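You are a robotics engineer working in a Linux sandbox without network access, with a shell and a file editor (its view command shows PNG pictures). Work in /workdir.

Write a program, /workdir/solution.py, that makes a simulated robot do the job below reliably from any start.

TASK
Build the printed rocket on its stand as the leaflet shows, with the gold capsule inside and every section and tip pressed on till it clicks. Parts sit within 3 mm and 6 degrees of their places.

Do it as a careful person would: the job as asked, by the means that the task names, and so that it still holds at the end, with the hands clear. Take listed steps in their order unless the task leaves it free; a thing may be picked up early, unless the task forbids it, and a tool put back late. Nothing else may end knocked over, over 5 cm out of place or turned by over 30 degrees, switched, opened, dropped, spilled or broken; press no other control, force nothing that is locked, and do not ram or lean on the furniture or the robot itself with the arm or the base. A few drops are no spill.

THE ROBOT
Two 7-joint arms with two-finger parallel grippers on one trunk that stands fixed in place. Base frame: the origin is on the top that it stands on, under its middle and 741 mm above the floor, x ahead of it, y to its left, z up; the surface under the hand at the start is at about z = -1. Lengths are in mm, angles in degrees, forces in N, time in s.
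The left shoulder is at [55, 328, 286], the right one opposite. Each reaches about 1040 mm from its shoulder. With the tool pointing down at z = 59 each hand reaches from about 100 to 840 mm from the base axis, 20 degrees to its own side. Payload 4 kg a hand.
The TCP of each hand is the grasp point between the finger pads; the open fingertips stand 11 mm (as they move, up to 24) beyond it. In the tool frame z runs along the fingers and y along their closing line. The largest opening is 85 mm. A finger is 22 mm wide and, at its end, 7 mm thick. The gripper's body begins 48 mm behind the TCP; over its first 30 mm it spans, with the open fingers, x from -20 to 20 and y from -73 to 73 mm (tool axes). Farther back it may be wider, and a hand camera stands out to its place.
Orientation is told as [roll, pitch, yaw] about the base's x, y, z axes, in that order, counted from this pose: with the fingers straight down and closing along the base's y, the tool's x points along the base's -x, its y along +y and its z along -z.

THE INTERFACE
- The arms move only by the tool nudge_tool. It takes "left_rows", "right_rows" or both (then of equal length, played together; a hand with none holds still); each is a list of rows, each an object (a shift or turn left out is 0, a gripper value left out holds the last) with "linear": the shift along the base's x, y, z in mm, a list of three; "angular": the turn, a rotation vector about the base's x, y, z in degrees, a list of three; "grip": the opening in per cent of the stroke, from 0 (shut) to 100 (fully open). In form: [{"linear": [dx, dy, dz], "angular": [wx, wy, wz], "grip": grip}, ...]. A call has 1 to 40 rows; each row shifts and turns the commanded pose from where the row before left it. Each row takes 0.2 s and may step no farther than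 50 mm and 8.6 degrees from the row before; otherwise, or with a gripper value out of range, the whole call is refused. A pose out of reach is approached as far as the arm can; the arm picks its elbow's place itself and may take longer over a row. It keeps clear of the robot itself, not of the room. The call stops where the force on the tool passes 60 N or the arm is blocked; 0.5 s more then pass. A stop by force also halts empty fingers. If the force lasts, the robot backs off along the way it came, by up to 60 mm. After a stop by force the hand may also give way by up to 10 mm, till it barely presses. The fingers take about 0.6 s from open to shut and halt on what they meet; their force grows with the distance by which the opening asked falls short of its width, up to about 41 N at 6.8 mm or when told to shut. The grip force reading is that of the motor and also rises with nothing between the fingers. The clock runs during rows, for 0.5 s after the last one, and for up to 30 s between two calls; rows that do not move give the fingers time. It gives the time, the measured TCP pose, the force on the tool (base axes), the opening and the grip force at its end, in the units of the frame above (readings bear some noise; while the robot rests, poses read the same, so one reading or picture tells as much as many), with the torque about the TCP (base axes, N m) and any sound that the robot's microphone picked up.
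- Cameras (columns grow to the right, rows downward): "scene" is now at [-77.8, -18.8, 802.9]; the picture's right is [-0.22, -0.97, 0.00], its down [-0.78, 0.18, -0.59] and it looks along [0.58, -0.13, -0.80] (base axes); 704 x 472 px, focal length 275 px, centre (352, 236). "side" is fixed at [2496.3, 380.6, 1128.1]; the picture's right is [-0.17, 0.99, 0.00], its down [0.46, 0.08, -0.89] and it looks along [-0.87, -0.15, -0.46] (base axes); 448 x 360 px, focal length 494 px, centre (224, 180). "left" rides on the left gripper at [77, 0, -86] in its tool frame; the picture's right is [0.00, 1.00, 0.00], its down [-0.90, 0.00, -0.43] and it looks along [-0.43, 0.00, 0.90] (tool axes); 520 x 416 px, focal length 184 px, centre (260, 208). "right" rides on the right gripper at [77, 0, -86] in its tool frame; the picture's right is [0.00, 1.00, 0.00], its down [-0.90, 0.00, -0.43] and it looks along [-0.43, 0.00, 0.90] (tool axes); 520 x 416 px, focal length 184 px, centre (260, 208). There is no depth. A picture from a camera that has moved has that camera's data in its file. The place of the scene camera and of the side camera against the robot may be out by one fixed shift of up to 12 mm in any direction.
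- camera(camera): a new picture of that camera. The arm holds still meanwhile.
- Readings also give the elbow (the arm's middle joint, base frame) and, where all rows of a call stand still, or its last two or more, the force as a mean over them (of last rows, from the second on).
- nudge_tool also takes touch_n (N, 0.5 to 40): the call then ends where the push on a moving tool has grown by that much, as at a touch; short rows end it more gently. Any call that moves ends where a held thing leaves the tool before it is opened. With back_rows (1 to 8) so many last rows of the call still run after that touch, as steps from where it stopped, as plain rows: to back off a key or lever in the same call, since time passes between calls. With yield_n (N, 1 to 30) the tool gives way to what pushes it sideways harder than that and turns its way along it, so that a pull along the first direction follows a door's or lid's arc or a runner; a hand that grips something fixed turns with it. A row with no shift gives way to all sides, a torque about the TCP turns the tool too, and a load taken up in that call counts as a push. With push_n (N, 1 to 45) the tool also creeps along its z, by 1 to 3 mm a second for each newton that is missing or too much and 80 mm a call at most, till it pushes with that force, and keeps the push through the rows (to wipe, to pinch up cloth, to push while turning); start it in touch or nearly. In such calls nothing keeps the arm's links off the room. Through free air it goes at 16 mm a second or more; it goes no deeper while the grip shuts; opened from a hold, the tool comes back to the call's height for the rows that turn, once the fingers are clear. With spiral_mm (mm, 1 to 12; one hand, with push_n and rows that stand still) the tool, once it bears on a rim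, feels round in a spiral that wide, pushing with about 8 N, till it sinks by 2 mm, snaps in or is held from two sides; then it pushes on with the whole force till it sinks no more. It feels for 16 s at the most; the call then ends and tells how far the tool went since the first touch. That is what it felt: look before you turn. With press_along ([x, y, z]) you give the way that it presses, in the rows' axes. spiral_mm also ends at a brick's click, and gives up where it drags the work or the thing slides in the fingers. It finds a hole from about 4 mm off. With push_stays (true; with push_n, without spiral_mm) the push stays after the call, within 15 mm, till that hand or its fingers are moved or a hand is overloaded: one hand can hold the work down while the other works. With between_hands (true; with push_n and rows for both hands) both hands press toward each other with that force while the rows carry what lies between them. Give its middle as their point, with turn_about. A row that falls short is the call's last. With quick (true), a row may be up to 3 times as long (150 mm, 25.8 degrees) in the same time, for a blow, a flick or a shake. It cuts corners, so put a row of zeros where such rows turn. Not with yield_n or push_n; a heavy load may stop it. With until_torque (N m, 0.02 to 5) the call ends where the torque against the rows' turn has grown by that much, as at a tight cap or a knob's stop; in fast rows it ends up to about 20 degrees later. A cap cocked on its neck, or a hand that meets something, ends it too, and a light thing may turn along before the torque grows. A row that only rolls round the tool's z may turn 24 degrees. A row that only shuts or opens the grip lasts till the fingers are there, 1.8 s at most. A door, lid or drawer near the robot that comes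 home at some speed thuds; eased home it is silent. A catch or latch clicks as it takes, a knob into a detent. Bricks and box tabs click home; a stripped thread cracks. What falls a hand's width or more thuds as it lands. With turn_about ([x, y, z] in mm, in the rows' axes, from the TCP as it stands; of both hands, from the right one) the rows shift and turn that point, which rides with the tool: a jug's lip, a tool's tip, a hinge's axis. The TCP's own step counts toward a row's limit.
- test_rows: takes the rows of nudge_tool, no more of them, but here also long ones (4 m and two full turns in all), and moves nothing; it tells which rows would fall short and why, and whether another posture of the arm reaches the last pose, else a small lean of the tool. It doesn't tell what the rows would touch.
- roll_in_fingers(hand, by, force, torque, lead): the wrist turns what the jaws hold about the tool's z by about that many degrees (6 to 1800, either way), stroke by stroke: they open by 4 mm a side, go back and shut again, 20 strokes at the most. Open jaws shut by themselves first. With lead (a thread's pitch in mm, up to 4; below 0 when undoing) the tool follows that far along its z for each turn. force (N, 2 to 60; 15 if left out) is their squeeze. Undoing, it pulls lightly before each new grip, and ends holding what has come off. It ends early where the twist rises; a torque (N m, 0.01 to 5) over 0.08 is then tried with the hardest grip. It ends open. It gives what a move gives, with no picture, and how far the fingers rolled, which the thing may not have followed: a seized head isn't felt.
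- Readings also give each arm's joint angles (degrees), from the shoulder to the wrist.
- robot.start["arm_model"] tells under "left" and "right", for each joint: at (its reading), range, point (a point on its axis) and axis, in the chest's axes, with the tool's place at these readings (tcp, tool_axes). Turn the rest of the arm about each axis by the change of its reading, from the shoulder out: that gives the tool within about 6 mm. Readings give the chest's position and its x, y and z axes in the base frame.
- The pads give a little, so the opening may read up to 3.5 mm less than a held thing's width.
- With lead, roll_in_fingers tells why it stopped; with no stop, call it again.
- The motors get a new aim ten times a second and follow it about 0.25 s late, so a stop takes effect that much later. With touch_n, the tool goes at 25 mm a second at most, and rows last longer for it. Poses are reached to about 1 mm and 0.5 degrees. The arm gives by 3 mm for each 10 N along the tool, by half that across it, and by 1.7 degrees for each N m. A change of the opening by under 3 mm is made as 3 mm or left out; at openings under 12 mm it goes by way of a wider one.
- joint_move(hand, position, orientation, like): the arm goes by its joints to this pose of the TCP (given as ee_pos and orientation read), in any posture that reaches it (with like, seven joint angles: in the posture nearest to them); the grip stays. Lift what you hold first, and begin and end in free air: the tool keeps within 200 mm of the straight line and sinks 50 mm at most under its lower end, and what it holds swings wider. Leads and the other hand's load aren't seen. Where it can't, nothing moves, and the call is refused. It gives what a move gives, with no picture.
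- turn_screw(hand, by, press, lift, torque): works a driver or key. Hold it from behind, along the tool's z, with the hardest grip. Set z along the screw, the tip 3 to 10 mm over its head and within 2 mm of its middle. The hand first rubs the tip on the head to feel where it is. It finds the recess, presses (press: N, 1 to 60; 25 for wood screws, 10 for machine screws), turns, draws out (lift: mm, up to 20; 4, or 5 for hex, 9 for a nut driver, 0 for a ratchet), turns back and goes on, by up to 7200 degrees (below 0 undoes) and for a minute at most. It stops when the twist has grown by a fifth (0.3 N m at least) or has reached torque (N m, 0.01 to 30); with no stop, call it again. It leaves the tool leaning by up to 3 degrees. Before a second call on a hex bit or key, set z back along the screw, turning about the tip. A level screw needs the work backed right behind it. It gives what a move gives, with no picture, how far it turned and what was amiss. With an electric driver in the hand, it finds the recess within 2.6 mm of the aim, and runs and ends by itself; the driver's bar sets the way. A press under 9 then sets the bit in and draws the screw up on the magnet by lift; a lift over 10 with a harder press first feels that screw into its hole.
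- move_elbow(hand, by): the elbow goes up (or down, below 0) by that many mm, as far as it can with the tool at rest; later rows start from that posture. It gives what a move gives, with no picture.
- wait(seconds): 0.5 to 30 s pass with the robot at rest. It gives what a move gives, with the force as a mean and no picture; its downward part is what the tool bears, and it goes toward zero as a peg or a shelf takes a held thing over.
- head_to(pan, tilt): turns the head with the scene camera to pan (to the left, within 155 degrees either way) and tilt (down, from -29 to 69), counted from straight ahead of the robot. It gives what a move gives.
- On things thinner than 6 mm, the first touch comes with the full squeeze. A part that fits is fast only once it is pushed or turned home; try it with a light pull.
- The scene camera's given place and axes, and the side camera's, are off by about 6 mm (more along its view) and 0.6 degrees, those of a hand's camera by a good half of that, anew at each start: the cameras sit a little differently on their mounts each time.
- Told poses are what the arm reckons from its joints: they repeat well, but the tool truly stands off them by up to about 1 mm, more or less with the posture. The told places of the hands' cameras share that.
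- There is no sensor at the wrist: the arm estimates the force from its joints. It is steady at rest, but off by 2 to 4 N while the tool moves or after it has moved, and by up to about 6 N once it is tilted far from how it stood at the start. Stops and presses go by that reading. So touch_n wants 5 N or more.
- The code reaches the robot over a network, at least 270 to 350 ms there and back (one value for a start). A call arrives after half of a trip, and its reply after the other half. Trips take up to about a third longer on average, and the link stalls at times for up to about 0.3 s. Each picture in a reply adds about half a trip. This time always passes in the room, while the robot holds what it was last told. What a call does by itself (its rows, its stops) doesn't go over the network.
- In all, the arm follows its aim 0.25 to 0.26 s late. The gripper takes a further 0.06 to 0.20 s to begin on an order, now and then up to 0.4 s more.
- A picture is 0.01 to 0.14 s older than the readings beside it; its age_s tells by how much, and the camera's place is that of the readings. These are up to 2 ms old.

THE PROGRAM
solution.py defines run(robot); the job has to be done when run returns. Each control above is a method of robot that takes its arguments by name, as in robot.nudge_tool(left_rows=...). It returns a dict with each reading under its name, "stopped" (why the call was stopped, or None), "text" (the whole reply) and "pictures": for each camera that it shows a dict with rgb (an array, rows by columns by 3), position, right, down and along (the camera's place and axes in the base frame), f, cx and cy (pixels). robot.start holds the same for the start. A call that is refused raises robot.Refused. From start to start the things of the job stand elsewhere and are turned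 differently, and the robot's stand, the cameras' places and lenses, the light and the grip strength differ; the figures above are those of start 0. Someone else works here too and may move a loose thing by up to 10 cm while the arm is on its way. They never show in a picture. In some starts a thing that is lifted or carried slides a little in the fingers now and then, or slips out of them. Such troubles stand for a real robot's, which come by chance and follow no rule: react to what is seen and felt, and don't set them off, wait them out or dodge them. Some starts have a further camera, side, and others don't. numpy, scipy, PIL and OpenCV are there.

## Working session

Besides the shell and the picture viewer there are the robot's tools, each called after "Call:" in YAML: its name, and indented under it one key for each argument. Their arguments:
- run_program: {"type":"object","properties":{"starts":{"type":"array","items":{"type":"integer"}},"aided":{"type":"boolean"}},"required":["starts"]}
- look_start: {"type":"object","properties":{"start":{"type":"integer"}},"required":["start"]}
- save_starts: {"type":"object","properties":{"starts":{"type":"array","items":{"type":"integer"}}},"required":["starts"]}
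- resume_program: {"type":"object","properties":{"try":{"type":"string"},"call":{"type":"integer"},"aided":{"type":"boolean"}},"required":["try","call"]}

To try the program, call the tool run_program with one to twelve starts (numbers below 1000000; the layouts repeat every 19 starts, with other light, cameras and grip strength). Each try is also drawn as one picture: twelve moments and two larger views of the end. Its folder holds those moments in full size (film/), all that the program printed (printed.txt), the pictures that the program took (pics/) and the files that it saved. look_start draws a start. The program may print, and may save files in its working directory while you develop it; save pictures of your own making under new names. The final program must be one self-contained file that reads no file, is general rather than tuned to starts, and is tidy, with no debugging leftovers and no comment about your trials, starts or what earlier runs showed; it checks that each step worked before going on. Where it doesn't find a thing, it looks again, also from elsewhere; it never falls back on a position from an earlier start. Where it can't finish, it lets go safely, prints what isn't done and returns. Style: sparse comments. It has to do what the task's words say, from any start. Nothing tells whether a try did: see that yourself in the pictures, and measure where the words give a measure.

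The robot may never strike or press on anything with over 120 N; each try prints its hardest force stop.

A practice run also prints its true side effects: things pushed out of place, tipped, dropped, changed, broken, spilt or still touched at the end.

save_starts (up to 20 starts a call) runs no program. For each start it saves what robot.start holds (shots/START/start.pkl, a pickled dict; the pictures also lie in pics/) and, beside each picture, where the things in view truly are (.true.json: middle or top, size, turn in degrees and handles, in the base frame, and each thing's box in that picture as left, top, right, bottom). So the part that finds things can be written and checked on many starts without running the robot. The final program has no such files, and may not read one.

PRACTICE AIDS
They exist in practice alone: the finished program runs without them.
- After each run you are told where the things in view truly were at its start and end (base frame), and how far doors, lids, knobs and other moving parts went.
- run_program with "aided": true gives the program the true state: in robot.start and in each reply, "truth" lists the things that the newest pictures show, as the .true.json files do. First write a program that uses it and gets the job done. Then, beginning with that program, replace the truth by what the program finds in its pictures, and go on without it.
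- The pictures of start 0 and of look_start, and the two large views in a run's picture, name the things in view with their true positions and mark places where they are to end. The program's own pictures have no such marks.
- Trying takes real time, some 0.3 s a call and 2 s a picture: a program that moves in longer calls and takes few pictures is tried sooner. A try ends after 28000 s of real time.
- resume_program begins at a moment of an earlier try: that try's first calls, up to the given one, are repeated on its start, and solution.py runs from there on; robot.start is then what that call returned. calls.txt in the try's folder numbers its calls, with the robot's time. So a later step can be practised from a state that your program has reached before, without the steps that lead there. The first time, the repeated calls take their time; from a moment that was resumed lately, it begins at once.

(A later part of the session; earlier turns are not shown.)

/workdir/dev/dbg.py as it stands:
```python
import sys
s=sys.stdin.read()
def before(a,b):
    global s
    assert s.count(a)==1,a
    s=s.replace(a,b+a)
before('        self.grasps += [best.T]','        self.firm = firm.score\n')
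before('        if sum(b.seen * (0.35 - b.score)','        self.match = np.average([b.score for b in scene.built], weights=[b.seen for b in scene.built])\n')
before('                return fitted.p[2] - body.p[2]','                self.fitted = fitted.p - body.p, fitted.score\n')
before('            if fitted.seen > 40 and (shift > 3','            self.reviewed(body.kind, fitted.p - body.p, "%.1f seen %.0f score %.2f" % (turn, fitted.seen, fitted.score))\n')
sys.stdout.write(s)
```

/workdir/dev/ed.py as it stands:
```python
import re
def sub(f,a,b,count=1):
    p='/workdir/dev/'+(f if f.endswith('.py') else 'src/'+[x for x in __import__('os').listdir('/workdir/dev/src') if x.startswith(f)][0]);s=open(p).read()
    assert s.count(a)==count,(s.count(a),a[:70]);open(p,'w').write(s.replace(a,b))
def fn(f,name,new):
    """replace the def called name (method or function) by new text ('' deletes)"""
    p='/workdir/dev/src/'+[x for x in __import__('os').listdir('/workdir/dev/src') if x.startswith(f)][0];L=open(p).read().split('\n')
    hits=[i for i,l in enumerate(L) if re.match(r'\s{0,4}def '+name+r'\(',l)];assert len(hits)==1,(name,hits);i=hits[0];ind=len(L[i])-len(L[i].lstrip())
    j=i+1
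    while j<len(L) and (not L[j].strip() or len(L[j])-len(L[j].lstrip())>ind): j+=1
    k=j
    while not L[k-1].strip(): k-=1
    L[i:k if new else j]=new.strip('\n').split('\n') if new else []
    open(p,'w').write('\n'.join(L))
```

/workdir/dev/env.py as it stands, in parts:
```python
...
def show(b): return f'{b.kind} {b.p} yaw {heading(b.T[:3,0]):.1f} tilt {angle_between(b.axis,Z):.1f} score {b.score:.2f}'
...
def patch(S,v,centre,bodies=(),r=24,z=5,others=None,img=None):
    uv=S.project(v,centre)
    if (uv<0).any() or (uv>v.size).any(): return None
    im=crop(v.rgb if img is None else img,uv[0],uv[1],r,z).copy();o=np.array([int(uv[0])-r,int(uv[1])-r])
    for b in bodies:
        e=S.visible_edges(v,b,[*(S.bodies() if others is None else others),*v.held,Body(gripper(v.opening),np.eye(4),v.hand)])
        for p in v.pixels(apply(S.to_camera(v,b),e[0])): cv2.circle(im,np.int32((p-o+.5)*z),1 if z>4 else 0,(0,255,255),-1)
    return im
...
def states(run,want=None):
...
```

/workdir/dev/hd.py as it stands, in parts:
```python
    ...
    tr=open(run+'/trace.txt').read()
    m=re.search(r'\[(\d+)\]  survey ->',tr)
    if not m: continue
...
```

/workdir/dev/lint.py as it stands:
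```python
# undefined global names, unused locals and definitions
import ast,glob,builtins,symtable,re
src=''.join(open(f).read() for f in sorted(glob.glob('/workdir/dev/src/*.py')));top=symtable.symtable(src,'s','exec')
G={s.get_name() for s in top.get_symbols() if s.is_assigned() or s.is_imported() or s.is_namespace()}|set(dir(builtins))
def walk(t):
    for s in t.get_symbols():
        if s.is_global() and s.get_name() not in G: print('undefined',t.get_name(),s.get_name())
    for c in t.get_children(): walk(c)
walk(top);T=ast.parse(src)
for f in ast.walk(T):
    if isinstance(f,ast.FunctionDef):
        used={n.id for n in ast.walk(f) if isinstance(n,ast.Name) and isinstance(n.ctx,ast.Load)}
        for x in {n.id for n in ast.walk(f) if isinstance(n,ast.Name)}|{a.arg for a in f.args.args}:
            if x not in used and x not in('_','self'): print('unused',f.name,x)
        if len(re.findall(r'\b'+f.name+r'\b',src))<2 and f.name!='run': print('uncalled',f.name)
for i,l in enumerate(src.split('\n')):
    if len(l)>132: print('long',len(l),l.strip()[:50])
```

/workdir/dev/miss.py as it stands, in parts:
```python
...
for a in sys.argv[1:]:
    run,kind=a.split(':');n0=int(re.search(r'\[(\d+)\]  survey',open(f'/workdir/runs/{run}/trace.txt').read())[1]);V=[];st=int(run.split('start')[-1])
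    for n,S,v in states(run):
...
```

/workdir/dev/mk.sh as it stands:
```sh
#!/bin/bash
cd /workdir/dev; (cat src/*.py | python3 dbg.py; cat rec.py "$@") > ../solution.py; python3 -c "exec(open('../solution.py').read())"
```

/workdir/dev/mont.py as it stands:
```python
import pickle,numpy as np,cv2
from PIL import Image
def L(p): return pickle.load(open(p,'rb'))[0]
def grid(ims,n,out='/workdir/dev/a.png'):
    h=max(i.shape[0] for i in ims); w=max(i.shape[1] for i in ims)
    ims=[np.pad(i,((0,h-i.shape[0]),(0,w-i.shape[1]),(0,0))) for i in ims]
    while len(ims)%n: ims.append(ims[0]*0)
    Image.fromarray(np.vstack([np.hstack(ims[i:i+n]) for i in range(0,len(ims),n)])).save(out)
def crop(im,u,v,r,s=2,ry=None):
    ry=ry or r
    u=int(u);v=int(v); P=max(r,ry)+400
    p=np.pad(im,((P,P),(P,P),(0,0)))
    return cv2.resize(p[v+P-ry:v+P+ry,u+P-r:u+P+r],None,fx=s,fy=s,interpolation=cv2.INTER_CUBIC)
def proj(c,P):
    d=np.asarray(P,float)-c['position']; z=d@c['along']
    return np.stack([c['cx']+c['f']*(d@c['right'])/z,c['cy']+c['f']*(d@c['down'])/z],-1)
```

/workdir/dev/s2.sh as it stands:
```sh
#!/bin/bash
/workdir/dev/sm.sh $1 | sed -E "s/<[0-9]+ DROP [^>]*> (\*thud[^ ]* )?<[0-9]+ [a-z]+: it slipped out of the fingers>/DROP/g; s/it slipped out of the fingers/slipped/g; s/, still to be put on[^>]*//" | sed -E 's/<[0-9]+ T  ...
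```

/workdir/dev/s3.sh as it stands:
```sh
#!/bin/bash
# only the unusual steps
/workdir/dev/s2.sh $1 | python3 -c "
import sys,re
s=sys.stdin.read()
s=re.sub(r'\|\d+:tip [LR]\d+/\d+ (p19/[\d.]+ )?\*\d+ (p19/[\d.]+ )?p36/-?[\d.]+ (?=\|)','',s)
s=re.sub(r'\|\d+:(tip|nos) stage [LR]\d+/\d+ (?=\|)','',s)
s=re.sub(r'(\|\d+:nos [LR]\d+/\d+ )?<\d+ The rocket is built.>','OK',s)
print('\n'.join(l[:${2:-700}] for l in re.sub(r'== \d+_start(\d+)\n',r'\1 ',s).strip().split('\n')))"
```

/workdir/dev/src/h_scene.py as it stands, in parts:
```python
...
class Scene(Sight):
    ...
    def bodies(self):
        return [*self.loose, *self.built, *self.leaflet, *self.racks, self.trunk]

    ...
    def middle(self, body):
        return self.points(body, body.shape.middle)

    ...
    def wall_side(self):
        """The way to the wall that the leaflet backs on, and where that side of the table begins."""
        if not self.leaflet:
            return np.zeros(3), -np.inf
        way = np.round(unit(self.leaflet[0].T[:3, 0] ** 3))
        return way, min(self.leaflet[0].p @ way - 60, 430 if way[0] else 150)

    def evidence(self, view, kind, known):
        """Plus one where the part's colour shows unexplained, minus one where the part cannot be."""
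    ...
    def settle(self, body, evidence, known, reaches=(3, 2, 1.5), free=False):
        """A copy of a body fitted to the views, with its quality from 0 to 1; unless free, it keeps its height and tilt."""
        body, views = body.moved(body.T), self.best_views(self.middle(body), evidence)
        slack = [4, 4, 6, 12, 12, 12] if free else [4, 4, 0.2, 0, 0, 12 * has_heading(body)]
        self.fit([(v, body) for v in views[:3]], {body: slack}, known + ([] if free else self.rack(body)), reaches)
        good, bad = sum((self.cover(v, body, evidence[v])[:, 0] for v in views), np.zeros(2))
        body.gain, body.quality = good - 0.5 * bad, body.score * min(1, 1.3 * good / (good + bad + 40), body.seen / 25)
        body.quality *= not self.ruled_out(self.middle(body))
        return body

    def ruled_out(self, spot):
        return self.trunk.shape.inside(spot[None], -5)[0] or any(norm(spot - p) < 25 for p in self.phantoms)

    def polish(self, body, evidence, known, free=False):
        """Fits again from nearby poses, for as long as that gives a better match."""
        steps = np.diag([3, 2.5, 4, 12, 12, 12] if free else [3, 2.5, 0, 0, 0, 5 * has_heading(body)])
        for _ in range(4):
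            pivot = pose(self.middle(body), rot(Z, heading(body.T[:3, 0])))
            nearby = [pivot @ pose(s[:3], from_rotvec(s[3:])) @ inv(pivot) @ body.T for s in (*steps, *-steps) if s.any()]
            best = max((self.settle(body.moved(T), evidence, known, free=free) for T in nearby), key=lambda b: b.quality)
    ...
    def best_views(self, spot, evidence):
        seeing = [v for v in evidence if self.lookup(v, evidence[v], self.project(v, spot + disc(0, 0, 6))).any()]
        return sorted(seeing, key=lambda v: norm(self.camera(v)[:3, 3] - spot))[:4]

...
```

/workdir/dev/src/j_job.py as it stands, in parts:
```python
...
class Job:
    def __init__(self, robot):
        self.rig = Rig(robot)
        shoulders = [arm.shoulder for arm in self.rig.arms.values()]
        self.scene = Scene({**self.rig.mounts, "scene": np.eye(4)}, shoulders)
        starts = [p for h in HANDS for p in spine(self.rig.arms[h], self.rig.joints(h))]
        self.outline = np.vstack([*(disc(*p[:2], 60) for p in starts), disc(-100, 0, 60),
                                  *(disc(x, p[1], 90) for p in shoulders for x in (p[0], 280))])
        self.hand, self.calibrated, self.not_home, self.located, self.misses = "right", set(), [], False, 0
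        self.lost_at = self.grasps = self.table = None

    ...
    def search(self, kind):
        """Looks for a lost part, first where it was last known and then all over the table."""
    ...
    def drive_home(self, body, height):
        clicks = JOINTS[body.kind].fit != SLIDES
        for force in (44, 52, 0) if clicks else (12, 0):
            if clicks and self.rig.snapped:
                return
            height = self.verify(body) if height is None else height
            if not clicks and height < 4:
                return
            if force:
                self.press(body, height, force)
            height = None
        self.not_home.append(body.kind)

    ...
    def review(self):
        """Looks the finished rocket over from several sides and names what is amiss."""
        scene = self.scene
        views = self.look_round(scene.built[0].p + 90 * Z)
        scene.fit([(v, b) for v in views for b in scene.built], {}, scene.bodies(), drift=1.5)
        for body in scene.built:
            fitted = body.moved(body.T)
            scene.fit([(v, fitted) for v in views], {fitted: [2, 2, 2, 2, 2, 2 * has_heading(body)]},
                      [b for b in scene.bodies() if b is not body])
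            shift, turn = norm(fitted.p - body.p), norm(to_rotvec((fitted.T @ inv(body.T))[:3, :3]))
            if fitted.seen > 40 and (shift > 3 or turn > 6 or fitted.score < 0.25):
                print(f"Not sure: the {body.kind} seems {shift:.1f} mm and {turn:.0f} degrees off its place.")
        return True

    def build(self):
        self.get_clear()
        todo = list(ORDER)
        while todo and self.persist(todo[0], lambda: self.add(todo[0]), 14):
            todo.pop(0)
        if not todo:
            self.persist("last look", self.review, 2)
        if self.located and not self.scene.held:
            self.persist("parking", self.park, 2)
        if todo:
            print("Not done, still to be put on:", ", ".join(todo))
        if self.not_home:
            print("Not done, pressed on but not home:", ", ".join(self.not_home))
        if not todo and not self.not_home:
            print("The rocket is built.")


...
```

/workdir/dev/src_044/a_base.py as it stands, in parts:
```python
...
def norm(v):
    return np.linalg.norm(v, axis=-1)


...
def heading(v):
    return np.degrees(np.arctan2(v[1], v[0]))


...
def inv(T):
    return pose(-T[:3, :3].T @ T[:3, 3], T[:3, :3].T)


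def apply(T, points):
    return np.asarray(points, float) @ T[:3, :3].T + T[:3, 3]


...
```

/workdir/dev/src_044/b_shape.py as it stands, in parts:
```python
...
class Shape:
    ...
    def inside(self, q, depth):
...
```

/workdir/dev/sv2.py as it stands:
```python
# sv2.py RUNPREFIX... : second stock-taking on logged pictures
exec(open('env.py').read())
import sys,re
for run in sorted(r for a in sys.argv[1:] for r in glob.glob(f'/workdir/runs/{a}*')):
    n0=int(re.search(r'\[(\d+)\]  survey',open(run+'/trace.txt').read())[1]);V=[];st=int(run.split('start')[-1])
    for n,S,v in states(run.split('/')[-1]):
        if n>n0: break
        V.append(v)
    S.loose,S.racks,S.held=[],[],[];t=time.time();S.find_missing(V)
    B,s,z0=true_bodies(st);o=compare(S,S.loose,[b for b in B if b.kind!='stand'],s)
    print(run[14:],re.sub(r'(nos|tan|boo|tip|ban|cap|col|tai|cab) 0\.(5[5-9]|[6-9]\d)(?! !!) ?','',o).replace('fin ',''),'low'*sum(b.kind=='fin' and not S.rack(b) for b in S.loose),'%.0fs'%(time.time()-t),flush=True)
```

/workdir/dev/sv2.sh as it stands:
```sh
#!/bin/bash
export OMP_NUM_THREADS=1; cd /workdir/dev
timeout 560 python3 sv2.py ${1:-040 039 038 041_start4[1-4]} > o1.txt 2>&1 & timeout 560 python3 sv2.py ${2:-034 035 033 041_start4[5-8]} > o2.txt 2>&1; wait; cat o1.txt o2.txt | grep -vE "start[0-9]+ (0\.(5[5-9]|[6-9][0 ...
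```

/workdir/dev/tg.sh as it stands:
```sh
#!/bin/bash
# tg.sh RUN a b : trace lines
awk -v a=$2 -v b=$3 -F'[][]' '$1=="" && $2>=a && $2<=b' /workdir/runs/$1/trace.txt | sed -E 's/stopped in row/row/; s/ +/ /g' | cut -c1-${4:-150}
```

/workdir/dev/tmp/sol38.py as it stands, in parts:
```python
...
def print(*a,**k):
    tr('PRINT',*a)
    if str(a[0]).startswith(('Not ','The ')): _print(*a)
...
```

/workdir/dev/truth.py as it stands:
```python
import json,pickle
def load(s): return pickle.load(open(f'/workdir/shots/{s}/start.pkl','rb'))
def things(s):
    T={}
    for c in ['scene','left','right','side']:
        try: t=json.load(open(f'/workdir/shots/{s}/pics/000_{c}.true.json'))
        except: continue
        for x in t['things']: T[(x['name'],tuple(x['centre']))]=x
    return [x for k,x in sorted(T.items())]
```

View /workdir/dev/a.png

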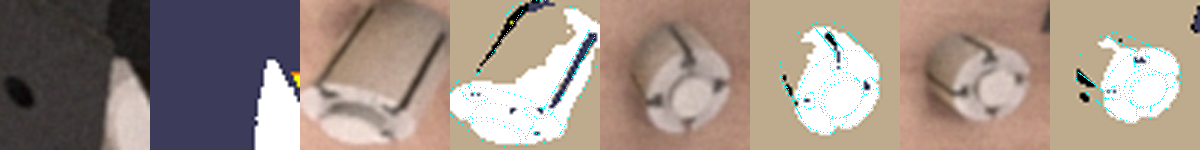

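```bash
cd /workdir/dev; ./sv2.sh "044 043" "040 041"
```

```text
043_start1001 0.73 0.75 0.68 0.69 cab 0.77 !!548mm/90 MISSING cabin  10s
043_start1003 0.81 0.82 0.81 0.63 !!7mm/0  low 10s
043_start1009 nos 0.43 !!3mm/21 0.76 0.77 0.74 0.73   15s
043_start1012 0.72 0.74 0.74 0.74 tip 0.53   13s
044_start52 0.57 0.54 0.52 tip 0.51 tai 0.53 MISSING fin  38s
044_start53 0.77 0.56 0.50 0.50 tip 0.54   22s
044_start56 0.59 0.69 0.59 0.67 tip 0.54   11s
044_start58 0.73 0.74 0.77 0.62 !!4mm/1 boo 0.64 !!4mm/180  low 12s
041_start46 0.64 0.58 0.59 0.54   12s
34
```

```bash
cd /workdir/dev; export OMP_NUM_THREADS=1; cat > e.py <<'EOF'
exec(open('env.py').read())
import re
ims=[]
for run,kind in (('043_start1001','cabin'),('044_start53','tail')):
    n0=int(re.search(r'\[(\d+)\]  survey',open(f'/workdir/runs/{run}/trace.txt').read())[1]);V=[]
    for n,S,v in states(run):
        if n>n0: break
        SS=S;V.append(v)
    S=SS;b=[b for b in S.loose if b.kind==kind][0];print(show(b),S.leaflet[0].p,heading(S.leaflet[0].T[:3,0]),apply(inv(S.leaflet[0].T),S.middle(b)))
    known=[x for x in S.bodies() if x is not b];ev={v:S.evidence(v,kind,known) for v in V};c=S.settle(b,ev,known);print(c.score,c.seen,c.quality,c.gain,len(S.best_views(S.middle(b),ev)))
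    row=[p for v in V for p in [patch(S,v,S.middle(b),[b],25,3)] if p is not None];ims+=(row+[row[0]*0]*8)[:8]
grid(ims,8)
EOF
python3 e.py
```

```text
cabin [401.4 239.   23.1] yaw 0.1 tilt 90.0 score 0.00 [640.  128.   -0.9] 91.5 [117.2 217.6  24. ]
0.0 0.0 0.0 0.0 0
tail [857.2 390.5  14.4] yaw -6.8 tilt 90.0 score 0.00 [544.   22.  -15.8] -6.999999999999985 [266.1 373.2  30.2]
0.569405898608379 155.000000001 0.569405898608379 1083.2208067330864 1
```

View /workdir/dev/a.png

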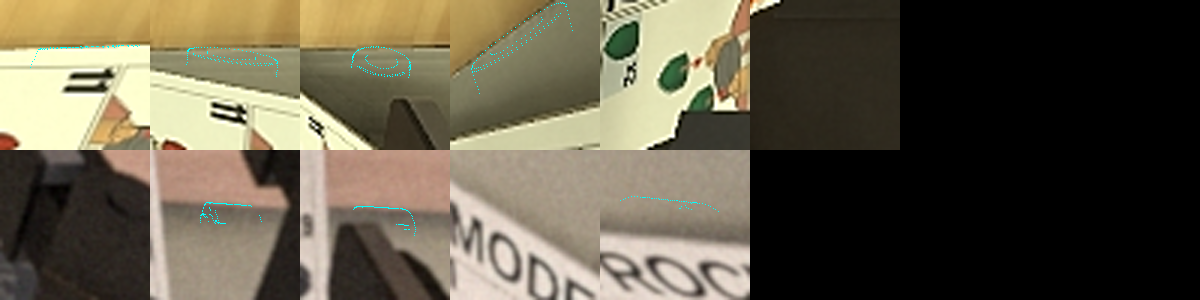

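```bash
cd /workdir/dev; export OMP_NUM_THREADS=1; cat > e.py <<'EOF'
from ed import *
fn('h_','ruled_out','''
    def ruled_out(self, spot):
        """Whether the spot lies in the robot, behind the leaflet or the wall, or where a sighting has proved false."""
        for leaflet in self.leaflet:
            x, y, _ = apply(inv(leaflet.T), spot)
            if x > 25 and abs(y) < 230 or (spot - leaflet.p) @ self.wall_side()[0] > 240:
                return True
        return self.trunk.shape.inside(spot[None], -5)[0] or any(norm(spot - p) < 25 for p in self.phantoms)
''')
sub('j_','''self.hand, self.calibrated, self.not_home, self.located''','''self.hand, self.calibrated, self.faults, self.located''')
sub('j_','''        self.not_home.append(body.kind)''','''        self.faults.append(f"Not done: the {body.kind} is on, but did not go home when pressed.")''')
sub('j_','''                print(f"Not sure: the {body.kind} seems''','''                self.faults.append(f"Not sure: the {body.kind} seems''')
sub('j_','''            print("Not done, still to be put on:", ", ".join(todo))
        if self.not_home:
            print("Not done, pressed on but not home:", ", ".join(self.not_home))
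        if not todo and not self.not_home:
            print("The rocket is built.")
''','''            self.faults.append("Not done, still to be put on: " + ", ".join(todo))
        print("\\n".join(self.faults) or "The rocket is built.")
''')
EOF
python3 e.py; python3 lint.py; python3 sv2.py 043_start1001 044_start53 044_start52; cat drop.py; ./tg.sh 044_start54 960 1040 190
```

```text
043_start1001 0.73 0.75 0.68 0.69   10s
044_start52 0.57 0.54 0.52 tip 0.51 tai 0.53 MISSING fin  31s
044_start53 0.77 0.56 0.50 0.50 tip 0.54   18s

# ---- dev: drops
DROP={'p':{'fin':.2,'capsule':.6,'nose':.5},'other':.35,'left':0,'f':0}
def _drops():
    pick,swing=Job.pick,Rig.swing;rng=[];done=set()
    def p2(s,b,*a):
        if not rng: rng.append(np.random.default_rng(int(s.rig.robot.start['pictures']['left']['rgb'].sum())))
        key=len(s.scene.built);DROP['left']=0;r=pick(s,b,*a)
        if r and key not in done:
            done.add(key);DROP['left']=rng[0].random()<DROP['p'].get(b.kind,DROP['other']);DROP['f']=max(0,rng[0].uniform(-.2,.9))
        return r
    def s2(s,h,q,*a):
        if not(s.held_width and DROP['left']): return swing(s,h,q,*a)
        DROP['left']=0;q0=s.joints(h)
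        if DROP['f']: swing(s,h,q0+DROP['f']*(q-q0))
        d=unit((s.arms[h].tool(q)-s.tool(h))[:3,3]*(1,1,0))*12;g=(s.opening(h)+8)/.85
        s.robot.nudge_tool(**{h+'_rows':[{'linear':d.tolist(),'grip':g}]*3});tr('PRINT DROP',s.tool(h)[:3,3].round())
        s.aims[h]=shifted(s.aims[h],3*d);s.grip(h,0)
    Job.pick,Rig.swing=p2,s2
_drops()
[961] add =========== nose
[961] pick nose [376.1 -43.8 13.8] yaw 30.0 tilt 92.0 q0.00 right cost 98 lean 32/60 w 43.6
[964] confirm -> False nose [384. -41.5 13.7] yaw 31.4 tilt 92.0 q0.55
[964] pick -> False at [394.8 -32.8 113.4] F [ 1.2 -0.9 1.4] op 55.5 t 2059 
[964] add =========== nose
[975] inspect -> True nose [384.6 -40.4 20.3] yaw -150.1 tilt 113.0 q0.60
[975] pick nose [384.6 -40.4 20.3] yaw -150.1 tilt 113.0 q0.60 left cost 220 lean 60/60 w 43.6
[985] confirm -> True nose [384.8 -40. 20.3] yaw -150.4 tilt 113.0 q0.74
[987] confirm -> True nose [384.8 -40. 20.3] yaw -150.5 tilt 113.0 q0.77
[988] lower -> short -0.0 off [-0.4 0.2] at [400.2 -19.9 28.3] F [-2.5 1.7 0.5] op 65.4 t 2133 
[990] check_held -> False [ 6.1 -0.1 26. ] ax [-49.7 -0.1 -28.5] score 0.59/0.59
[991] TRUTH held err [-0.6 0.9 1.3] tilt 113/113 nose cone
[991] pick -> True at [400.2 -19.8 116.9] F [-2.2 1.3 -1. ] op 42.9 t 2138 
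[997] check_held -> False [ 7.5 -0. 27.3] ax [-48.8 0. -30. ] score 0.60/0.29
[997] sight_rocket -> 0.59 drift [-0.2 -0.1 0.4] stand [ 253.6 -254. ] -19.2 own [-0.2 -0. ] 0.0
[998] TRUTH held err [ 4.5 2.6 -1.7] tilt 2/4 nose cone
[999] check_held -> False [ 7.4 -0.2 27.4] ax [-48.9 -0.1 -29.9] score 0.62/0.62
[999] sight_rocket -> 0.57 drift [-0. -0. 0.5] stand [ 253.6 -253.9] -18.3 own [-0.2 0.1] -0.0
[1000] TRUTH held err [ 4.2 2.1 -1. ] tilt 0/5 nose cone
[1001] lower -> short 1.3 off [-0. 0.1] at [ 270.8 -244.9 175.4] F [-0.9 0.5 4.5] op 41.4 t 2167 
[1003] lower -> short 7.3 off [ 0.9 -0.5] at [ 271.7 -245.5 175. ] F [-1.3 0.1 1.5] op 41.4 t 2170 row 4 (left hand): the force on the too
[1010] push -> 20 sunk 5.2 off [-0.3 0.1] at [ 271.4 -245.4 169.8] F [-0.6 1.8 0.7] op 41.4 t 2183 
[1013] sight_rocket -> 0.57 drift [0. 0.1 0.5] stand [ 253.6 -254.2] -19.2 own [-0.1 0.2] -0.0
[1013] verify -> [-0.2 0.1 1.5] 0.70
[1013] press 
[1017] sight_rocket -> 0.58 drift [0.2 0. 0.1] stand [ 252.5 -254.4] -19.0 own [0.1 0.2] 0.0
[1019] lower -> short 1.1 off [ 0.2 -0.1] at [ 252.6 -254.3 220.1] F [-0.5 0.3 4.8] op 16.7 t 2200 
[1026] HEARD snap [-1.4, 0.3, 31.5]
[1027] push -> 44 sunk 2.7 off [-0.9 0.1] at [ 251.5 -254.1 217.4] F [-0.9 0.5 4.1] op 19.4 t 2216 
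[1038] REVIEW stand [ 0.3 0.1 -1. ] 2.8 seen 338 score 0.79
[1038] REVIEW tail [ 0.2 0.1 -0.6] 1.2 seen 284 score 0.75
[1038] REVIEW fin [ 0.5 1. -0. ] 0.9 seen 213 score 0.59
[1038] REVIEW fin [-0.1 -0.2 -1.2] 0.6 seen 205 score 0.68
[1038] REVIEW fin [-0.7 0.9 -1.3] 2.3 seen 150 score 0.75
[1038] REVIEW fin [ 0.5 -0.3 -0.6] 0.4 seen 205 score 0.71
[1038] REVIEW collar [ 0.2 -0.1 0.5] 1.0 seen 153 score 0.60
[1038] REVIEW booster [ 0.2 0.2 -2.2] 0.6 seen 269 score 0.62
[1038] REVIEW booster [ 0.7 0.8 -1.3] 2.2 seen 150 score 0.48
[1038] REVIEW tip [-0.5 0.4 -8.3] 0.1 seen 113 score 0.65
[1038] PRINT Not sure: the tip seems 8.3 mm and 0 degrees off its place.
[1038] REVIEW tip [ 1.1 0.2 -0.3] 0.4 seen 93 score 0.26
[1038] REVIEW tank [ 0.3 -0. 0.6] 0.9 seen 219 score 0.58
[1038] REVIEW band [-0. -0.1 -0.2] 0.6 seen 199 score 0.61
[1038] REVIEW cabin [-0.3 0.3 0.2] 2.6 seen 213 score 0.60
[1038] REVIEW capsule [0. 0. 0.] 0.0 seen 0 score 0.00
[1038] REVIEW nose [-0.1 -0. 0.1] 0.1 seen 297 score 0.70
[1040] PRINT The rocket is built.
[1040] cpu 212
```

```bash
cd /workdir/dev; ./mk.sh tr.py; cp -r src src_045
```

```text
(no output)
```

Call:
run_program:
  starts: [54,59,60,61,62,63,64,65,66,67]
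  aided: true

```text
start 54: the program ran to its end; ended at 1263 s after 602 calls; force stops 0; side effects: none; picture: runs/045_start54/film.png
truly, at the start (base frame, mm): rocket stand middle [252.0, -253.0, 9.0], turned -108.0 degrees; tail section middle [319.0, -43.0, 19.0], turned -11.0 degrees; fin middle [226.0, 55.0, 16.0], turned -66.0 degrees; fin middle [263.0, 71.0, 16.0], turned -66.0 degrees; fin middle [300.0, 88.0, 16.0], turned -66.0 degrees; fin middle [338.0, 104.0, 16.0], turned -66.0 degrees; capsule middle [235.0, -56.0, 2.0], turned 99.0 degrees; booster middle [451.0, -357.0, 25.0], turned 155.0 degrees; booster middle [331.0, -499.0, 25.0], turned -1.0 degrees; collar middle [375.0, 198.0, 1.0], turned -8.0 degrees; tank section middle [383.0, -282.0, 12.0], turned 179.0 degrees; band middle [341.0, -396.0, 1.0], turned -44.0 degrees; cabin section middle [434.0, -178.0, 7.0], turned 7.0 degrees; nose cone middle [151.0, -380.0, 11.0], turned -28.0 degrees; booster tip middle [433.0, 131.0, 0.0], turned 8.0 degrees; booster tip middle [385.0, -63.0, 0.0], turned 163.0 degrees
truly, at the end (base frame, mm): rocket stand middle [252.0, -255.0, 9.0], turned -108.0 degrees; tail section middle [252.0, -255.0, 41.0], turned -19.0 degrees; fin middle [218.0, -243.0, 39.0], turned 161.0 degrees; fin middle [241.0, -289.0, 39.0], turned -109.0 degrees; fin middle [265.0, -220.0, 39.0], turned 71.0 degrees; fin middle [287.0, -267.0, 39.0], turned -19.0 degrees; capsule middle [252.0, -255.0, 162.0], turned 30.0 degrees; booster middle [235.0, -221.0, 46.0], turned 165.0 degrees; booster middle [269.0, -289.0, 46.0], turned -66.0 degrees; collar middle [252.0, -255.0, 72.0], turned 3.0 degrees; tank section middle [252.0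, -255.0, 97.0], turned 159.0 degrees; band middle [252.0, -255.0, 121.0], turned -48.0 degrees; cabin section middle [252.0, -255.0, 141.0], turned -26.0 degrees; nose cone middle [252.0, -255.0, 178.0], turned 30.0 degrees; booster tip middle [269.0, -289.0, 87.0], turned -23.0 degrees; booster tip middle [235.0, -221.0, 87.0], turned 67.0 degrees
The rocket is built.

start 59: the program ran to its end; ended at 1142 s after 586 calls; force stops 0; side effects: none; picture: runs/045_start59/film.png
truly, at the start (base frame, mm): rocket stand middle [546.0, -171.0, 10.0], turned 66.0 degrees; tail section middle [374.0, -207.0, 20.0], turned -174.0 degrees; fin middle [297.0, -125.0, 17.0], turned 23.0 degrees; fin middle [282.0, -88.0, 17.0], turned 23.0 degrees; fin middle [266.0, -51.0, 17.0], turned 23.0 degrees; fin middle [250.0, -15.0, 17.0], turned 23.0 degrees; capsule middle [700.0, -136.0, 3.0], turned 74.0 degrees; booster middle [930.0, -69.0, 25.0], turned -161.0 degrees; booster middle [853.0, -12.0, 25.0], turned 83.0 degrees; collar middle [700.0, -9.0, 2.0], turned 100.0 degrees; tank section middle [796.0, -44.0, 13.0], turned 122.0 degrees; band middle [398.0, 42.0, 2.0], turned 13.0 degrees; cabin section middle [607.0, -37.0, 8.0], turned -125.0 degrees; nose cone middle [861.0, -196.0, 11.0], turned 37.0 degrees; booster tip middle [508.0, -37.0, 1.0], turned 171.0 degrees; booster tip middle [254.0, 159.0, 1.0], turned 131.0 degrees
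truly, at the end (base frame, mm): rocket stand middle [546.0, -171.0, 10.0], turned 65.0 degrees; tail section middle [547.0, -171.0, 41.0], turned 155.0 degrees; fin middle [579.0, -185.0, 39.0], turned -25.0 degrees; fin middle [562.0, -138.0, 39.0], turned 65.0 degrees; fin middle [532.0, -203.0, 39.0], turned -115.0 degrees; fin middle [515.0, -155.0, 39.0], turned 155.0 degrees; capsule middle [547.0, -170.0, 159.0], turned 94.0 degrees; booster middle [534.0, -136.0, 46.0], turned -65.0 degrees; booster middle [559.0, -206.0, 46.0], turned 163.0 degrees; collar middle [547.0, -171.0, 72.0], turned 91.0 degrees; tank section middle [547.0, -171.0, 96.0], turned -173.0 degrees; band middle [547.0, -171.0, 120.0], turned -41.0 degrees; cabin section middle [547.0, -171.0, 139.0], turned -119.0 degrees; nose cone middle [547.0, -171.0, 175.0], turned 9.0 degrees; booster tip middle [534.0, -136.0, 86.0], turned 122.0 degrees; booster tip middle [559.0, -206.0, 86.0], turned -87.0 degrees
The rocket is built.

start 60: the program ran to its end; ended at 934 s after 486 calls; force stops 0; side effects: none; picture: runs/045_start60/film.png
truly, at the start (base frame, mm): rocket stand middle [495.0, -110.0, 10.0], turned 31.0 degrees; tail section middle [108.0, -36.0, 20.0], turned -100.0 degrees; fin middle [335.0, -84.0, 17.0], turned -2.0 degrees; fin middle [336.0, -45.0, 17.0], turned -2.0 degrees; fin middle [337.0, -6.0, 17.0], turned -2.0 degrees; fin middle [339.0, 33.0, 17.0], turned -2.0 degrees; capsule middle [762.0, -125.0, 3.0], turned 70.0 degrees; booster middle [712.0, -77.0, 25.0], turned -21.0 degrees; booster middle [890.0, -1.0, 25.0], turned -122.0 degrees; collar middle [258.0, 77.0, 2.0], turned -170.0 degrees; tank section middle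 [637.0, 1.0, 13.0], turned -118.0 degrees; band middle [558.0, 25.0, 2.0], turned -132.0 degrees; cabin section middle [737.0, 58.0, 8.0], turned -169.0 degrees; nose cone middle [780.0, 207.0, 11.0], turned 4.0 degrees; booster tip middle [206.0, -80.0, 1.0], turned 154.0 degrees; booster tip middle [397.0, -257.0, 1.0], turned 115.0 degrees
truly, at the end (base frame, mm): rocket stand middle [496.0, -110.0, 10.0], turned 30.0 degrees; tail section middle [496.0, -110.0, 41.0], turned -149.0 degrees; fin middle [515.0, -141.0, 40.0], turned -59.0 degrees; fin middle [478.0, -79.0, 40.0], turned 121.0 degrees; fin middle [527.0, -92.0, 40.0], turned 31.0 degrees; fin middle [465.0, -129.0, 40.0], turned -149.0 degrees; booster middle [486.0, -146.0, 47.0], turned 54.0 degrees; booster middle [506.0, -74.0, 47.0], turned 133.0 degrees; collar middle [496.0, -110.0, 72.0], turned 128.0 degrees; tank section middle [496.0, -110.0, 97.0], turned -131.0 degrees; band middle [496.0, -110.0, 121.0], turned -146.0 degrees; cabin section middle [496.0, -110.0, 140.0], turned -167.0 degrees; nose cone middle [496.0, -110.0, 176.0], turned 2.0 degrees; booster tip middle [506.0, -74.0, 87.0], turned 94.0 degrees; booster tip middle [486.0, -146.0, 87.0], turned -71.0 degrees; leaflet middle [429.0, 238.0, 122.0], turned 0.0 degrees
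The rocket is built.

start 61: the program ran to its end; ended at 949 s after 478 calls; force stops 0; side effects: none; picture: runs/045_start61/film.png
truly, at the start (base frame, mm): rocket stand middle [613.0, 149.0, 19.0], turned 3.0 degrees; tail section middle [454.0, -46.0, 30.0], turned -54.0 degrees; fin middle [304.0, -131.0, 26.0], turned 13.0 degrees; fin middle [296.0, -94.0, 26.0], turned 13.0 degrees; fin middle [287.0, -57.0, 26.0], turned 13.0 degrees; fin middle [279.0, -20.0, 26.0], turned 13.0 degrees; capsule middle [577.0, -74.0, 12.0], turned -33.0 degrees; booster middle [808.0, 295.0, 36.0], turned -105.0 degrees; booster middle [728.0, 69.0, 36.0], turned -90.0 degrees; collar middle [403.0, 176.0, 10.0], turned 176.0 degrees; tank section middle [488.0, 194.0, 23.0], turned -74.0 degrees; band middle [792.0, 73.0, 10.0], turned -29.0 degrees; cabin section middle [726.0, -35.0, 17.0], turned -119.0 degrees; nose cone middle [746.0, 141.0, 21.0], turned -85.0 degrees; booster tip middle [460.0, -112.0, 9.0], turned 61.0 degrees; booster tip middle [458.0, 58.0, 9.0], turned -110.0 degrees
truly, at the end (base frame, mm): rocket stand middle [614.0, 150.0, 19.0], turned 3.0 degrees; tail section middle [614.0, 150.0, 53.0], turned -177.0 degrees; fin middle [616.0, 111.0, 51.0], turned -87.0 degrees; fin middle [576.0, 148.0, 51.0], turned -177.0 degrees; fin middle [653.0, 152.0, 51.0], turned 3.0 degrees; fin middle [613.0, 189.0, 51.0], turned 93.0 degrees; booster middle [641.0, 180.0, 59.0], turned -117.0 degrees; booster middle [587.0, 120.0, 59.0], turned -28.0 degrees; collar middle [614.0, 150.0, 86.0], turned -166.0 degrees; tank section middle [614.0, 150.0, 112.0], turned -41.0 degrees; band middle [614.0, 150.0, 138.0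], turned -26.0 degrees; cabin section middle [614.0, 150.0, 159.0], turned -101.0 degrees; nose cone middle [614.0, 150.0, 198.0], turned -133.0 degrees; booster tip middle [641.0, 180.0, 102.0], turned -136.0 degrees; booster tip middle [587.0, 120.0, 102.0], turned -136.0 degrees; leaflet middle [533.0, 374.0, 133.0], turned -2.0 degrees
The rocket is built.

start 62: the program ran to its end; ended at 1251 s after 633 calls; force stops 0; side effects: none; picture: runs/045_start62/film.png
truly, at the start (base frame, mm): rocket stand middle [395.0, -86.0, 13.0], turned -96.0 degrees; tail section middle [308.0, -277.0, 23.0], turned 80.0 degrees; fin middle [235.0, -119.0, 19.0], turned 0.0 degrees; fin middle [235.0, -84.0, 19.0], turned 0.0 degrees; fin middle [235.0, -49.0, 19.0], turned 0.0 degrees; fin middle [235.0, -13.0, 19.0], turned 0.0 degrees; capsule middle [750.0, -338.0, 5.0], turned 117.0 degrees; booster middle [498.0, -27.0, 29.0], turned 158.0 degrees; booster middle [596.0, -331.0, 29.0], turned -46.0 degrees; collar middle [98.0, -134.0, 4.0], turned -60.0 degrees; tank section middle [327.0, -209.0, 16.0], turned -17.0 degrees; band middle [562.0, -69.0, 4.0], turned 43.0 degrees; cabin section middle [668.0, -52.0, 11.0], turned 136.0 degrees; nose cone middle [553.0, -156.0, 14.0], turned -160.0 degrees; booster tip middle [232.0, -239.0, 2.0], turned -49.0 degrees; booster tip middle [120.0, -54.0, 2.0], turned -177.0 degrees
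truly, at the end (base frame, mm): rocket stand middle [395.0, -85.0, 13.0], turned -96.0 degrees; tail section middle [395.0, -85.0, 47.0], turned 174.0 degrees; fin middle [391.0, -124.0, 45.0], turned -96.0 degrees; fin middle [356.0, -82.0, 45.0], turned 174.0 degrees; fin middle [434.0, -90.0, 45.0], turned -6.0 degrees; fin middle [399.0, -47.0, 45.0], turned 84.0 degrees; capsule middle [395.0, -86.0, 177.0], turned -144.0 degrees; booster middle [421.0, -117.0, 53.0], turned 138.0 degrees; booster middle [369.0, -54.0, 53.0], turned -66.0 degrees; collar middle [395.0, -85.0, 81.0], turned -125.0 degrees; tank section middle [395.0, -85.0, 107.0], turned -68.0 degrees; band middle [395.0, -85.0, 133.0], turned 38.0 degrees; cabin section middle [395.0, -85.0, 154.0], turned 176.0 degrees; nose cone middle [395.0, -85.0, 194.0], turned -140.0 degrees; booster tip middle [369.0, -54.0, 97.0], turned 141.0 degrees; booster tip middle [421.0, -117.0, 96.0], turned -28.0 degrees
The rocket is built.

start 63: the program ran to its end; ended at 1093 s after 543 calls; force stops 0; side effects: none; picture: runs/045_start63/film.png
truly, at the start (base frame, mm): rocket stand middle [568.0, -46.0, 16.0], turned -123.0 degrees; tail section middle [239.0, 112.0, 26.0], turned -14.0 degrees; fin middle [258.0, -84.0, 23.0], turned 2.0 degrees; fin middle [257.0, -47.0, 23.0], turned 2.0 degrees; fin middle [256.0, -10.0, 23.0], turned 2.0 degrees; fin middle [254.0, 27.0, 23.0], turned 2.0 degrees; capsule middle [705.0, -133.0, 9.0], turned -14.0 degrees; booster middle [503.0, -201.0, 31.0], turned -154.0 degrees; booster middle [826.0, -87.0, 31.0], turned -62.0 degrees; collar middle [408.0, -86.0, 7.0], turned -164.0 degrees; tank section middle [426.0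, -172.0, 19.0], turned -144.0 degrees; band middle [892.0, -132.0, 7.0], turned 61.0 degrees; cabin section middle [707.0, -212.0, 14.0], turned -166.0 degrees; nose cone middle [704.0, 7.0, 17.0], turned 83.0 degrees; booster tip middle [581.0, 65.0, 6.0], turned -108.0 degrees; booster tip middle [448.0, 57.0, 6.0], turned 162.0 degrees
truly, at the end (base frame, mm): rocket stand middle [567.0, -45.0, 16.0], turned -122.0 degrees; tail section middle [568.0, -45.0, 48.0], turned -31.0 degrees; fin middle [599.0, -64.0, 46.0], turned -31.0 degrees; fin middle [549.0, -77.0, 46.0], turned -121.0 degrees; fin middle [536.0, -27.0, 46.0], turned 149.0 degrees; capsule middle [567.0, -46.0, 170.0], turned 16.0 degrees; booster middle [559.0, -8.0, 53.0], turned -125.0 degrees; booster middle [576.0, -83.0, 53.0], turned 27.0 degrees; collar middle [568.0, -45.0, 79.0], turned 165.0 degrees; tank section middle [568.0, -45.0, 104.0], turned -55.0 degrees; band middle [568.0, -45.0, 129.0], turned 105.0 degrees; cabin section middle [568.0, -45.0, 149.0], turned -137.0 degrees; nose cone middle [568.0, -45.0, 186.0], turned -171.0 degrees; booster tip middle [559.0, -8.0, 94.0], turned 168.0 degrees; booster tip middle [576.0, -83.0, 94.0], turned -88.0 degrees; leaflet middle [559.0, 259.0, 124.0], turned 10.0 degrees
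The rocket is built.

start 64: the program ran to its end; ended at 1033 s after 545 calls; force stops 0; side effects: none; picture: runs/045_start64/film.png
truly, at the start (base frame, mm): rocket stand middle [420.0, 75.0, 14.0], turned 174.0 degrees; tail section middle [93.0, -39.0, 23.0], turned 146.0 degrees; fin middle [262.0, -54.0, 20.0], turned -15.0 degrees; fin middle [273.0, -16.0, 20.0], turned -15.0 degrees; fin middle [283.0, 23.0, 20.0], turned -15.0 degrees; fin middle [293.0, 62.0, 20.0], turned -15.0 degrees; capsule middle [510.0, -40.0, 7.0], turned 90.0 degrees; booster middle [660.0, 200.0, 28.0], turned 98.0 degrees; booster middle [738.0, 104.0, 28.0], turned -25.0 degrees; collar middle [527.0, -99.0, 6.0], turned -54.0 degrees; tank section middle [629.0, -18.0, 16.0], turned 112.0 degrees; band middle [649.0, 98.0, 6.0], turned -67.0 degrees; cabin section middle [588.0, -172.0, 12.0], turned 144.0 degrees; nose cone middle [809.0, -30.0, 15.0], turned 61.0 degrees; booster tip middle [447.0, -66.0, 5.0], turned -45.0 degrees; booster tip middle [484.0, -176.0, 5.0], turned -56.0 degrees
truly, at the end (base frame, mm): rocket stand middle [420.0, 76.0, 14.0], turned 175.0 degrees; tail section middle [420.0, 76.0, 44.0], turned 85.0 degrees; fin middle [423.0, 111.0, 42.0], turned 85.0 degrees; fin middle [417.0, 42.0, 42.0], turned -95.0 degrees; fin middle [454.0, 74.0, 42.0], turned -5.0 degrees; fin middle [385.0, 79.0, 42.0], turned 175.0 degrees; capsule middle [420.0, 76.0, 158.0], turned 100.0 degrees; booster middle [448.0, 99.0, 49.0], turned 95.0 degrees; booster middle [392.0, 53.0, 49.0], turned -16.0 degrees; collar middle [420.0, 76.0, 74.0], turned -16.0 degrees; tank section middle [420.0, 76.0, 97.0], turned 62.0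 degrees; band middle [420.0, 76.0, 120.0], turned -42.0 degrees; cabin section middle [420.0, 76.0, 139.0], turned 154.0 degrees; nose cone middle [420.0, 76.0, 174.0], turned 75.0 degrees; booster tip middle [392.0, 53.0, 88.0], turned 179.0 degrees; booster tip middle [448.0, 99.0, 87.0], turned -129.0 degrees
The rocket is built.

start 65: the program ran to its end; ended at 949 s after 479 calls; force stops 0; side effects: none; picture: runs/045_start65/film.png
truly, at the start (base frame, mm): rocket stand middle [524.0, 26.0, 16.0], turned 107.0 degrees; tail section middle [364.0, 68.0, 26.0], turned -142.0 degrees; fin middle [274.0, -31.0, 22.0], turned 26.0 degrees; fin middle [259.0, 0.0, 22.0], turned 26.0 degrees; fin middle [243.0, 32.0, 22.0], turned 26.0 degrees; fin middle [227.0, 63.0, 22.0], turned 26.0 degrees; capsule middle [724.0, -205.0, 9.0], turned 105.0 degrees; booster middle [794.0, -114.0, 31.0], turned -35.0 degrees; booster middle [661.0, -28.0, 31.0], turned -137.0 degrees; collar middle [370.0, -260.0, 7.0], turned -82.0 degrees; tank section middle [647.0, -223.0, 19.0], turned -144.0 degrees; band middle [824.0, -42.0, 7.0], turned 67.0 degrees; cabin section middle [368.0, -72.0, 14.0], turned -137.0 degrees; nose cone middle [567.0, -122.0, 17.0], turned -113.0 degrees; booster tip middle [132.0, -132.0, 6.0], turned 83.0 degrees; booster tip middle [164.0, 26.0, 6.0], turned -6.0 degrees
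truly, at the end (base frame, mm): rocket stand middle [524.0, 26.0, 16.0], turned 107.0 degrees; tail section middle [524.0, 26.0, 48.0], turned -72.0 degrees; fin middle [559.0, 38.0, 46.0], turned 18.0 degrees; fin middle [536.0, -9.0, 46.0], turned -72.0 degrees; fin middle [513.0, 61.0, 46.0], turned 108.0 degrees; fin middle [489.0, 15.0, 46.0], turned -162.0 degrees; capsule middle [524.0, 26.0, 170.0], turned 108.0 degrees; booster middle [490.0, 44.0, 53.0], turned 166.0 degrees; collar middle [524.0, 26.0, 79.0], turned -64.0 degrees; tank section middle [524.0, 26.0, 104.0], turned -96.0 degrees; band middle [524.0, 26.0, 129.0], turned 85.0 degrees; cabin section middle [524.0, 26.0, 149.0], turned -104.0 degrees; nose cone middle [524.0, 26.0, 186.0], turned 153.0 degrees; booster tip middle [558.0, 8.0, 94.0], turned -70.0 degrees; booster tip middle [490.0, 44.0, 94.0], turned 179.0 degrees; leaflet middle [500.0, 295.0, 128.0], turned 13.0 degrees
The rocket is built.

start 66: the program ran to its end; ended at 1060 s after 532 calls; force stops 0; side effects: none; picture: runs/045_start66/film.png
truly, at the start (base frame, mm): rocket stand middle [457.0, -4.0, 13.0], turned -83.0 degrees; tail section middle [283.0, -237.0, 23.0], turned -12.0 degrees; fin middle [352.0, -57.0, 20.0], turned 31.0 degrees; fin middle [334.0, -27.0, 20.0], turned 31.0 degrees; fin middle [315.0, 4.0, 20.0], turned 31.0 degrees; fin middle [297.0, 35.0, 20.0], turned 31.0 degrees; capsule middle [654.0, 33.0, 6.0], turned 79.0 degrees; booster middle [453.0, 151.0, 28.0], turned 1.0 degrees; booster middle [842.0, 19.0, 28.0], turned -177.0 degrees; collar middle [394.0, 128.0, 5.0], turned -157.0 degrees; tank section middle [589.0, 62.0, 16.0], turned 142.0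 degrees; band middle [667.0, -95.0, 5.0], turned -111.0 degrees; cabin section middle [780.0, 67.0, 11.0], turned -165.0 degrees; nose cone middle [745.0, -6.0, 14.0], turned -68.0 degrees; booster tip middle [518.0, 131.0, 4.0], turned 27.0 degrees; booster tip middle [314.0, -122.0, 4.0], turned 167.0 degrees
truly, at the end (base frame, mm): rocket stand middle [458.0, -3.0, 13.0], turned -83.0 degrees; tail section middle [458.0, -3.0, 44.0], turned -82.0 degrees; fin middle [453.0, 33.0, 43.0], turned 98.0 degrees; fin middle [422.0, -8.0, 43.0], turned -172.0 degrees; fin middle [494.0, 2.0, 43.0], turned 8.0 degrees; fin middle [463.0, -39.0, 43.0], turned -82.0 degrees; booster middle [488.0, -26.0, 50.0], turned -81.0 degrees; booster middle [428.0, 20.0, 50.0], turned 131.0 degrees; collar middle [458.0, -3.0, 76.0], turned -179.0 degrees; tank section middle [458.0, -3.0, 100.0], turned 90.0 degrees; band middle [458.0, -3.0, 124.0], turned -59.0 degrees; cabin section middle [458.0, -3.0, 143.0], turned -173.0 degrees; nose cone middle [458.0, -3.0, 180.0], turned 67.0 degrees; booster tip middle [488.0, -26.0, 90.0], turned -57.0 degrees; booster tip middle [428.0, 20.0, 90.0], turned 139.0 degrees; leaflet middle [483.0, 315.0, 134.0], turned 14.0 degrees
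The rocket is built.

start 67: the program ran to its end; ended at 1117 s after 530 calls; force stops 0; side effects: none; picture: runs/045_start67/film.png
truly, at the start (base frame, mm): rocket stand middle [457.0, -220.0, 20.0], turned -120.0 degrees; tail section middle [571.0, 29.0, 30.0], turned 23.0 degrees; fin middle [115.0, -174.0, 27.0], turned -23.0 degrees; fin middle [129.0, -141.0, 27.0], turned -23.0 degrees; fin middle [143.0, -108.0, 27.0], turned -23.0 degrees; fin middle [157.0, -76.0, 27.0], turned -23.0 degrees; capsule middle [531.0, -29.0, 12.0], turned -120.0 degrees; booster middle [747.0, 58.0, 36.0], turned -111.0 degrees; booster middle [396.0, -40.0, 36.0], turned -9.0 degrees; collar middle [312.0, -271.0, 11.0], turned -4.0 degrees; tank section middle [459.0, 30.0, 23.0], turned -113.0 degrees; band middle [335.0, -38.0, 11.0], turned -152.0 degrees; cabin section middle [833.0, -80.0, 17.0], turned 54.0 degrees; nose cone middle [687.0, -30.0, 21.0], turned 165.0 degrees; booster tip middle [290.0, -200.0, 9.0], turned 178.0 degrees; booster tip middle [207.0, 80.0, 9.0], turned 151.0 degrees
truly, at the end (base frame, mm): rocket stand middle [458.0, -220.0, 20.0], turned -120.0 degrees; tail section middle [458.0, -220.0, 53.0], turned -29.0 degrees; fin middle [439.0, -254.0, 52.0], turned -119.0 degrees; fin middle [424.0, -202.0, 52.0], turned 151.0 degrees; fin middle [477.0, -186.0, 52.0], turned 61.0 degrees; fin middle [492.0, -240.0, 52.0], turned -29.0 degrees; capsule middle [458.0, -220.0, 183.0], turned -119.0 degrees; booster middle [469.0, -259.0, 59.0], turned -153.0 degrees; booster middle [447.0, -181.0, 59.0], turned 67.0 degrees; collar middle [458.0, -220.0, 87.0], turned 14.0 degrees; tank section middle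 [458.0, -220.0, 113.0], turned -128.0 degrees; band middle [458.0, -220.0, 139.0], turned 149.0 degrees; cabin section middle [458.0, -220.0, 160.0], turned 10.0 degrees; nose cone middle [458.0, -220.0, 200.0], turned 32.0 degrees; booster tip middle [447.0, -181.0, 103.0], turned 49.0 degrees; booster tip middle [469.0, -259.0, 103.0], turned -62.0 degrees
The rocket is built.
```

```bash
cd /workdir/dev; ./s3.sh 045 900; for d in ../runs/045_*; do echo -n "$(grep -c 'HEARD.*snap' $d/trace.txt) "; done; ls ../runs/045_start59
```

```text
54 |95:fin L0/0 *thud1 <119 fin: slipped> |121:fin search L0/0 |297:tip stage R1/1 <308 tip: slipped> |310:tip search L1/0 *14 p19/5.9 p36/-0.1 |399:cab L0/0 p20/-0.1 v [ 0.1 -0.2  0.7] 0.52 press *25 p44/1.0 |440:cap L0/0 <450 capsule: slipped> |452:cap search stage L2/0 |478:cap stage R60/30 |538:nos R40/53 <R fin [ 0.8 -1.3 -2. ] 1.0 seen 256 score 0.60> OK
59 |173:boo R30/30 v [ 0.2 -0.   0.7] 0.54 |328:tan R23/22 p20/0.0 v [0.2 0.2 1.8] 0.46 press *37 p44/1.2 |493:nos R35/60 REPLAN OK
60 |426:nos R43/60 p20/-0.2 press *31 p44/-2.6 OK
61 OK
62 |90:fin R8/7 <101 fin: slipped> |103:fin search stage drag |124:fin R8/7 <145 fin: slipped> |147:fin search stage R53/53 |174:fin stage R53/38 |213:fin stage drag |224:fin stage R8/8 |249:fin stage R30/60 |266:fin R8/7 <281 T [-0.1 -0.5  3.2] tilt 0/1 fin> p12/0.0 OK
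63 |111:fin R8/7 <124 T [ 0.1 -0.4  3.8] tilt 0/2 fin> <126 T [ 0.2 -0.   3.9] tilt 0/2 fin> p12/0.8 |443:nos stage R5/5 <457 T [ -86.3 -111.1   13.1] tilt 92/0 booster tip> <457 nose: slipped> |459:nos search R53/60 OK
64 |29:tai R22/23 p12/10.6 |54:fin R0/0 <63 fin: slipped> |65:fin search R0/0 |473:nos R40/52 REPLAN |477:nos R53/60 p20/0.1 press *27 p44/-0.1 OK
65 OK
66 |476:nos R55/37 <R fin [ 2.   0.7 -0.6] 2.7 seen 150 score 0.75> OK
67 |48:fin L8/7 v [ 0.3 -0.1  0. ] 0.54 |104:fin L7/7 p12/0.1 |178:boo L8/7 v [ 0.1 -0.1  0.1] 0.52 |198:boo L23/22 <210 T [ 0.  -0.6  3.2] tilt 1/0 booster> p12/0.0 OK
7 7 7 7 7 7 7 7 7 7 calls.txt
film
film.png
log.pkl
pics
printed.txt
solution.py
states.pkl
trace.txt
```

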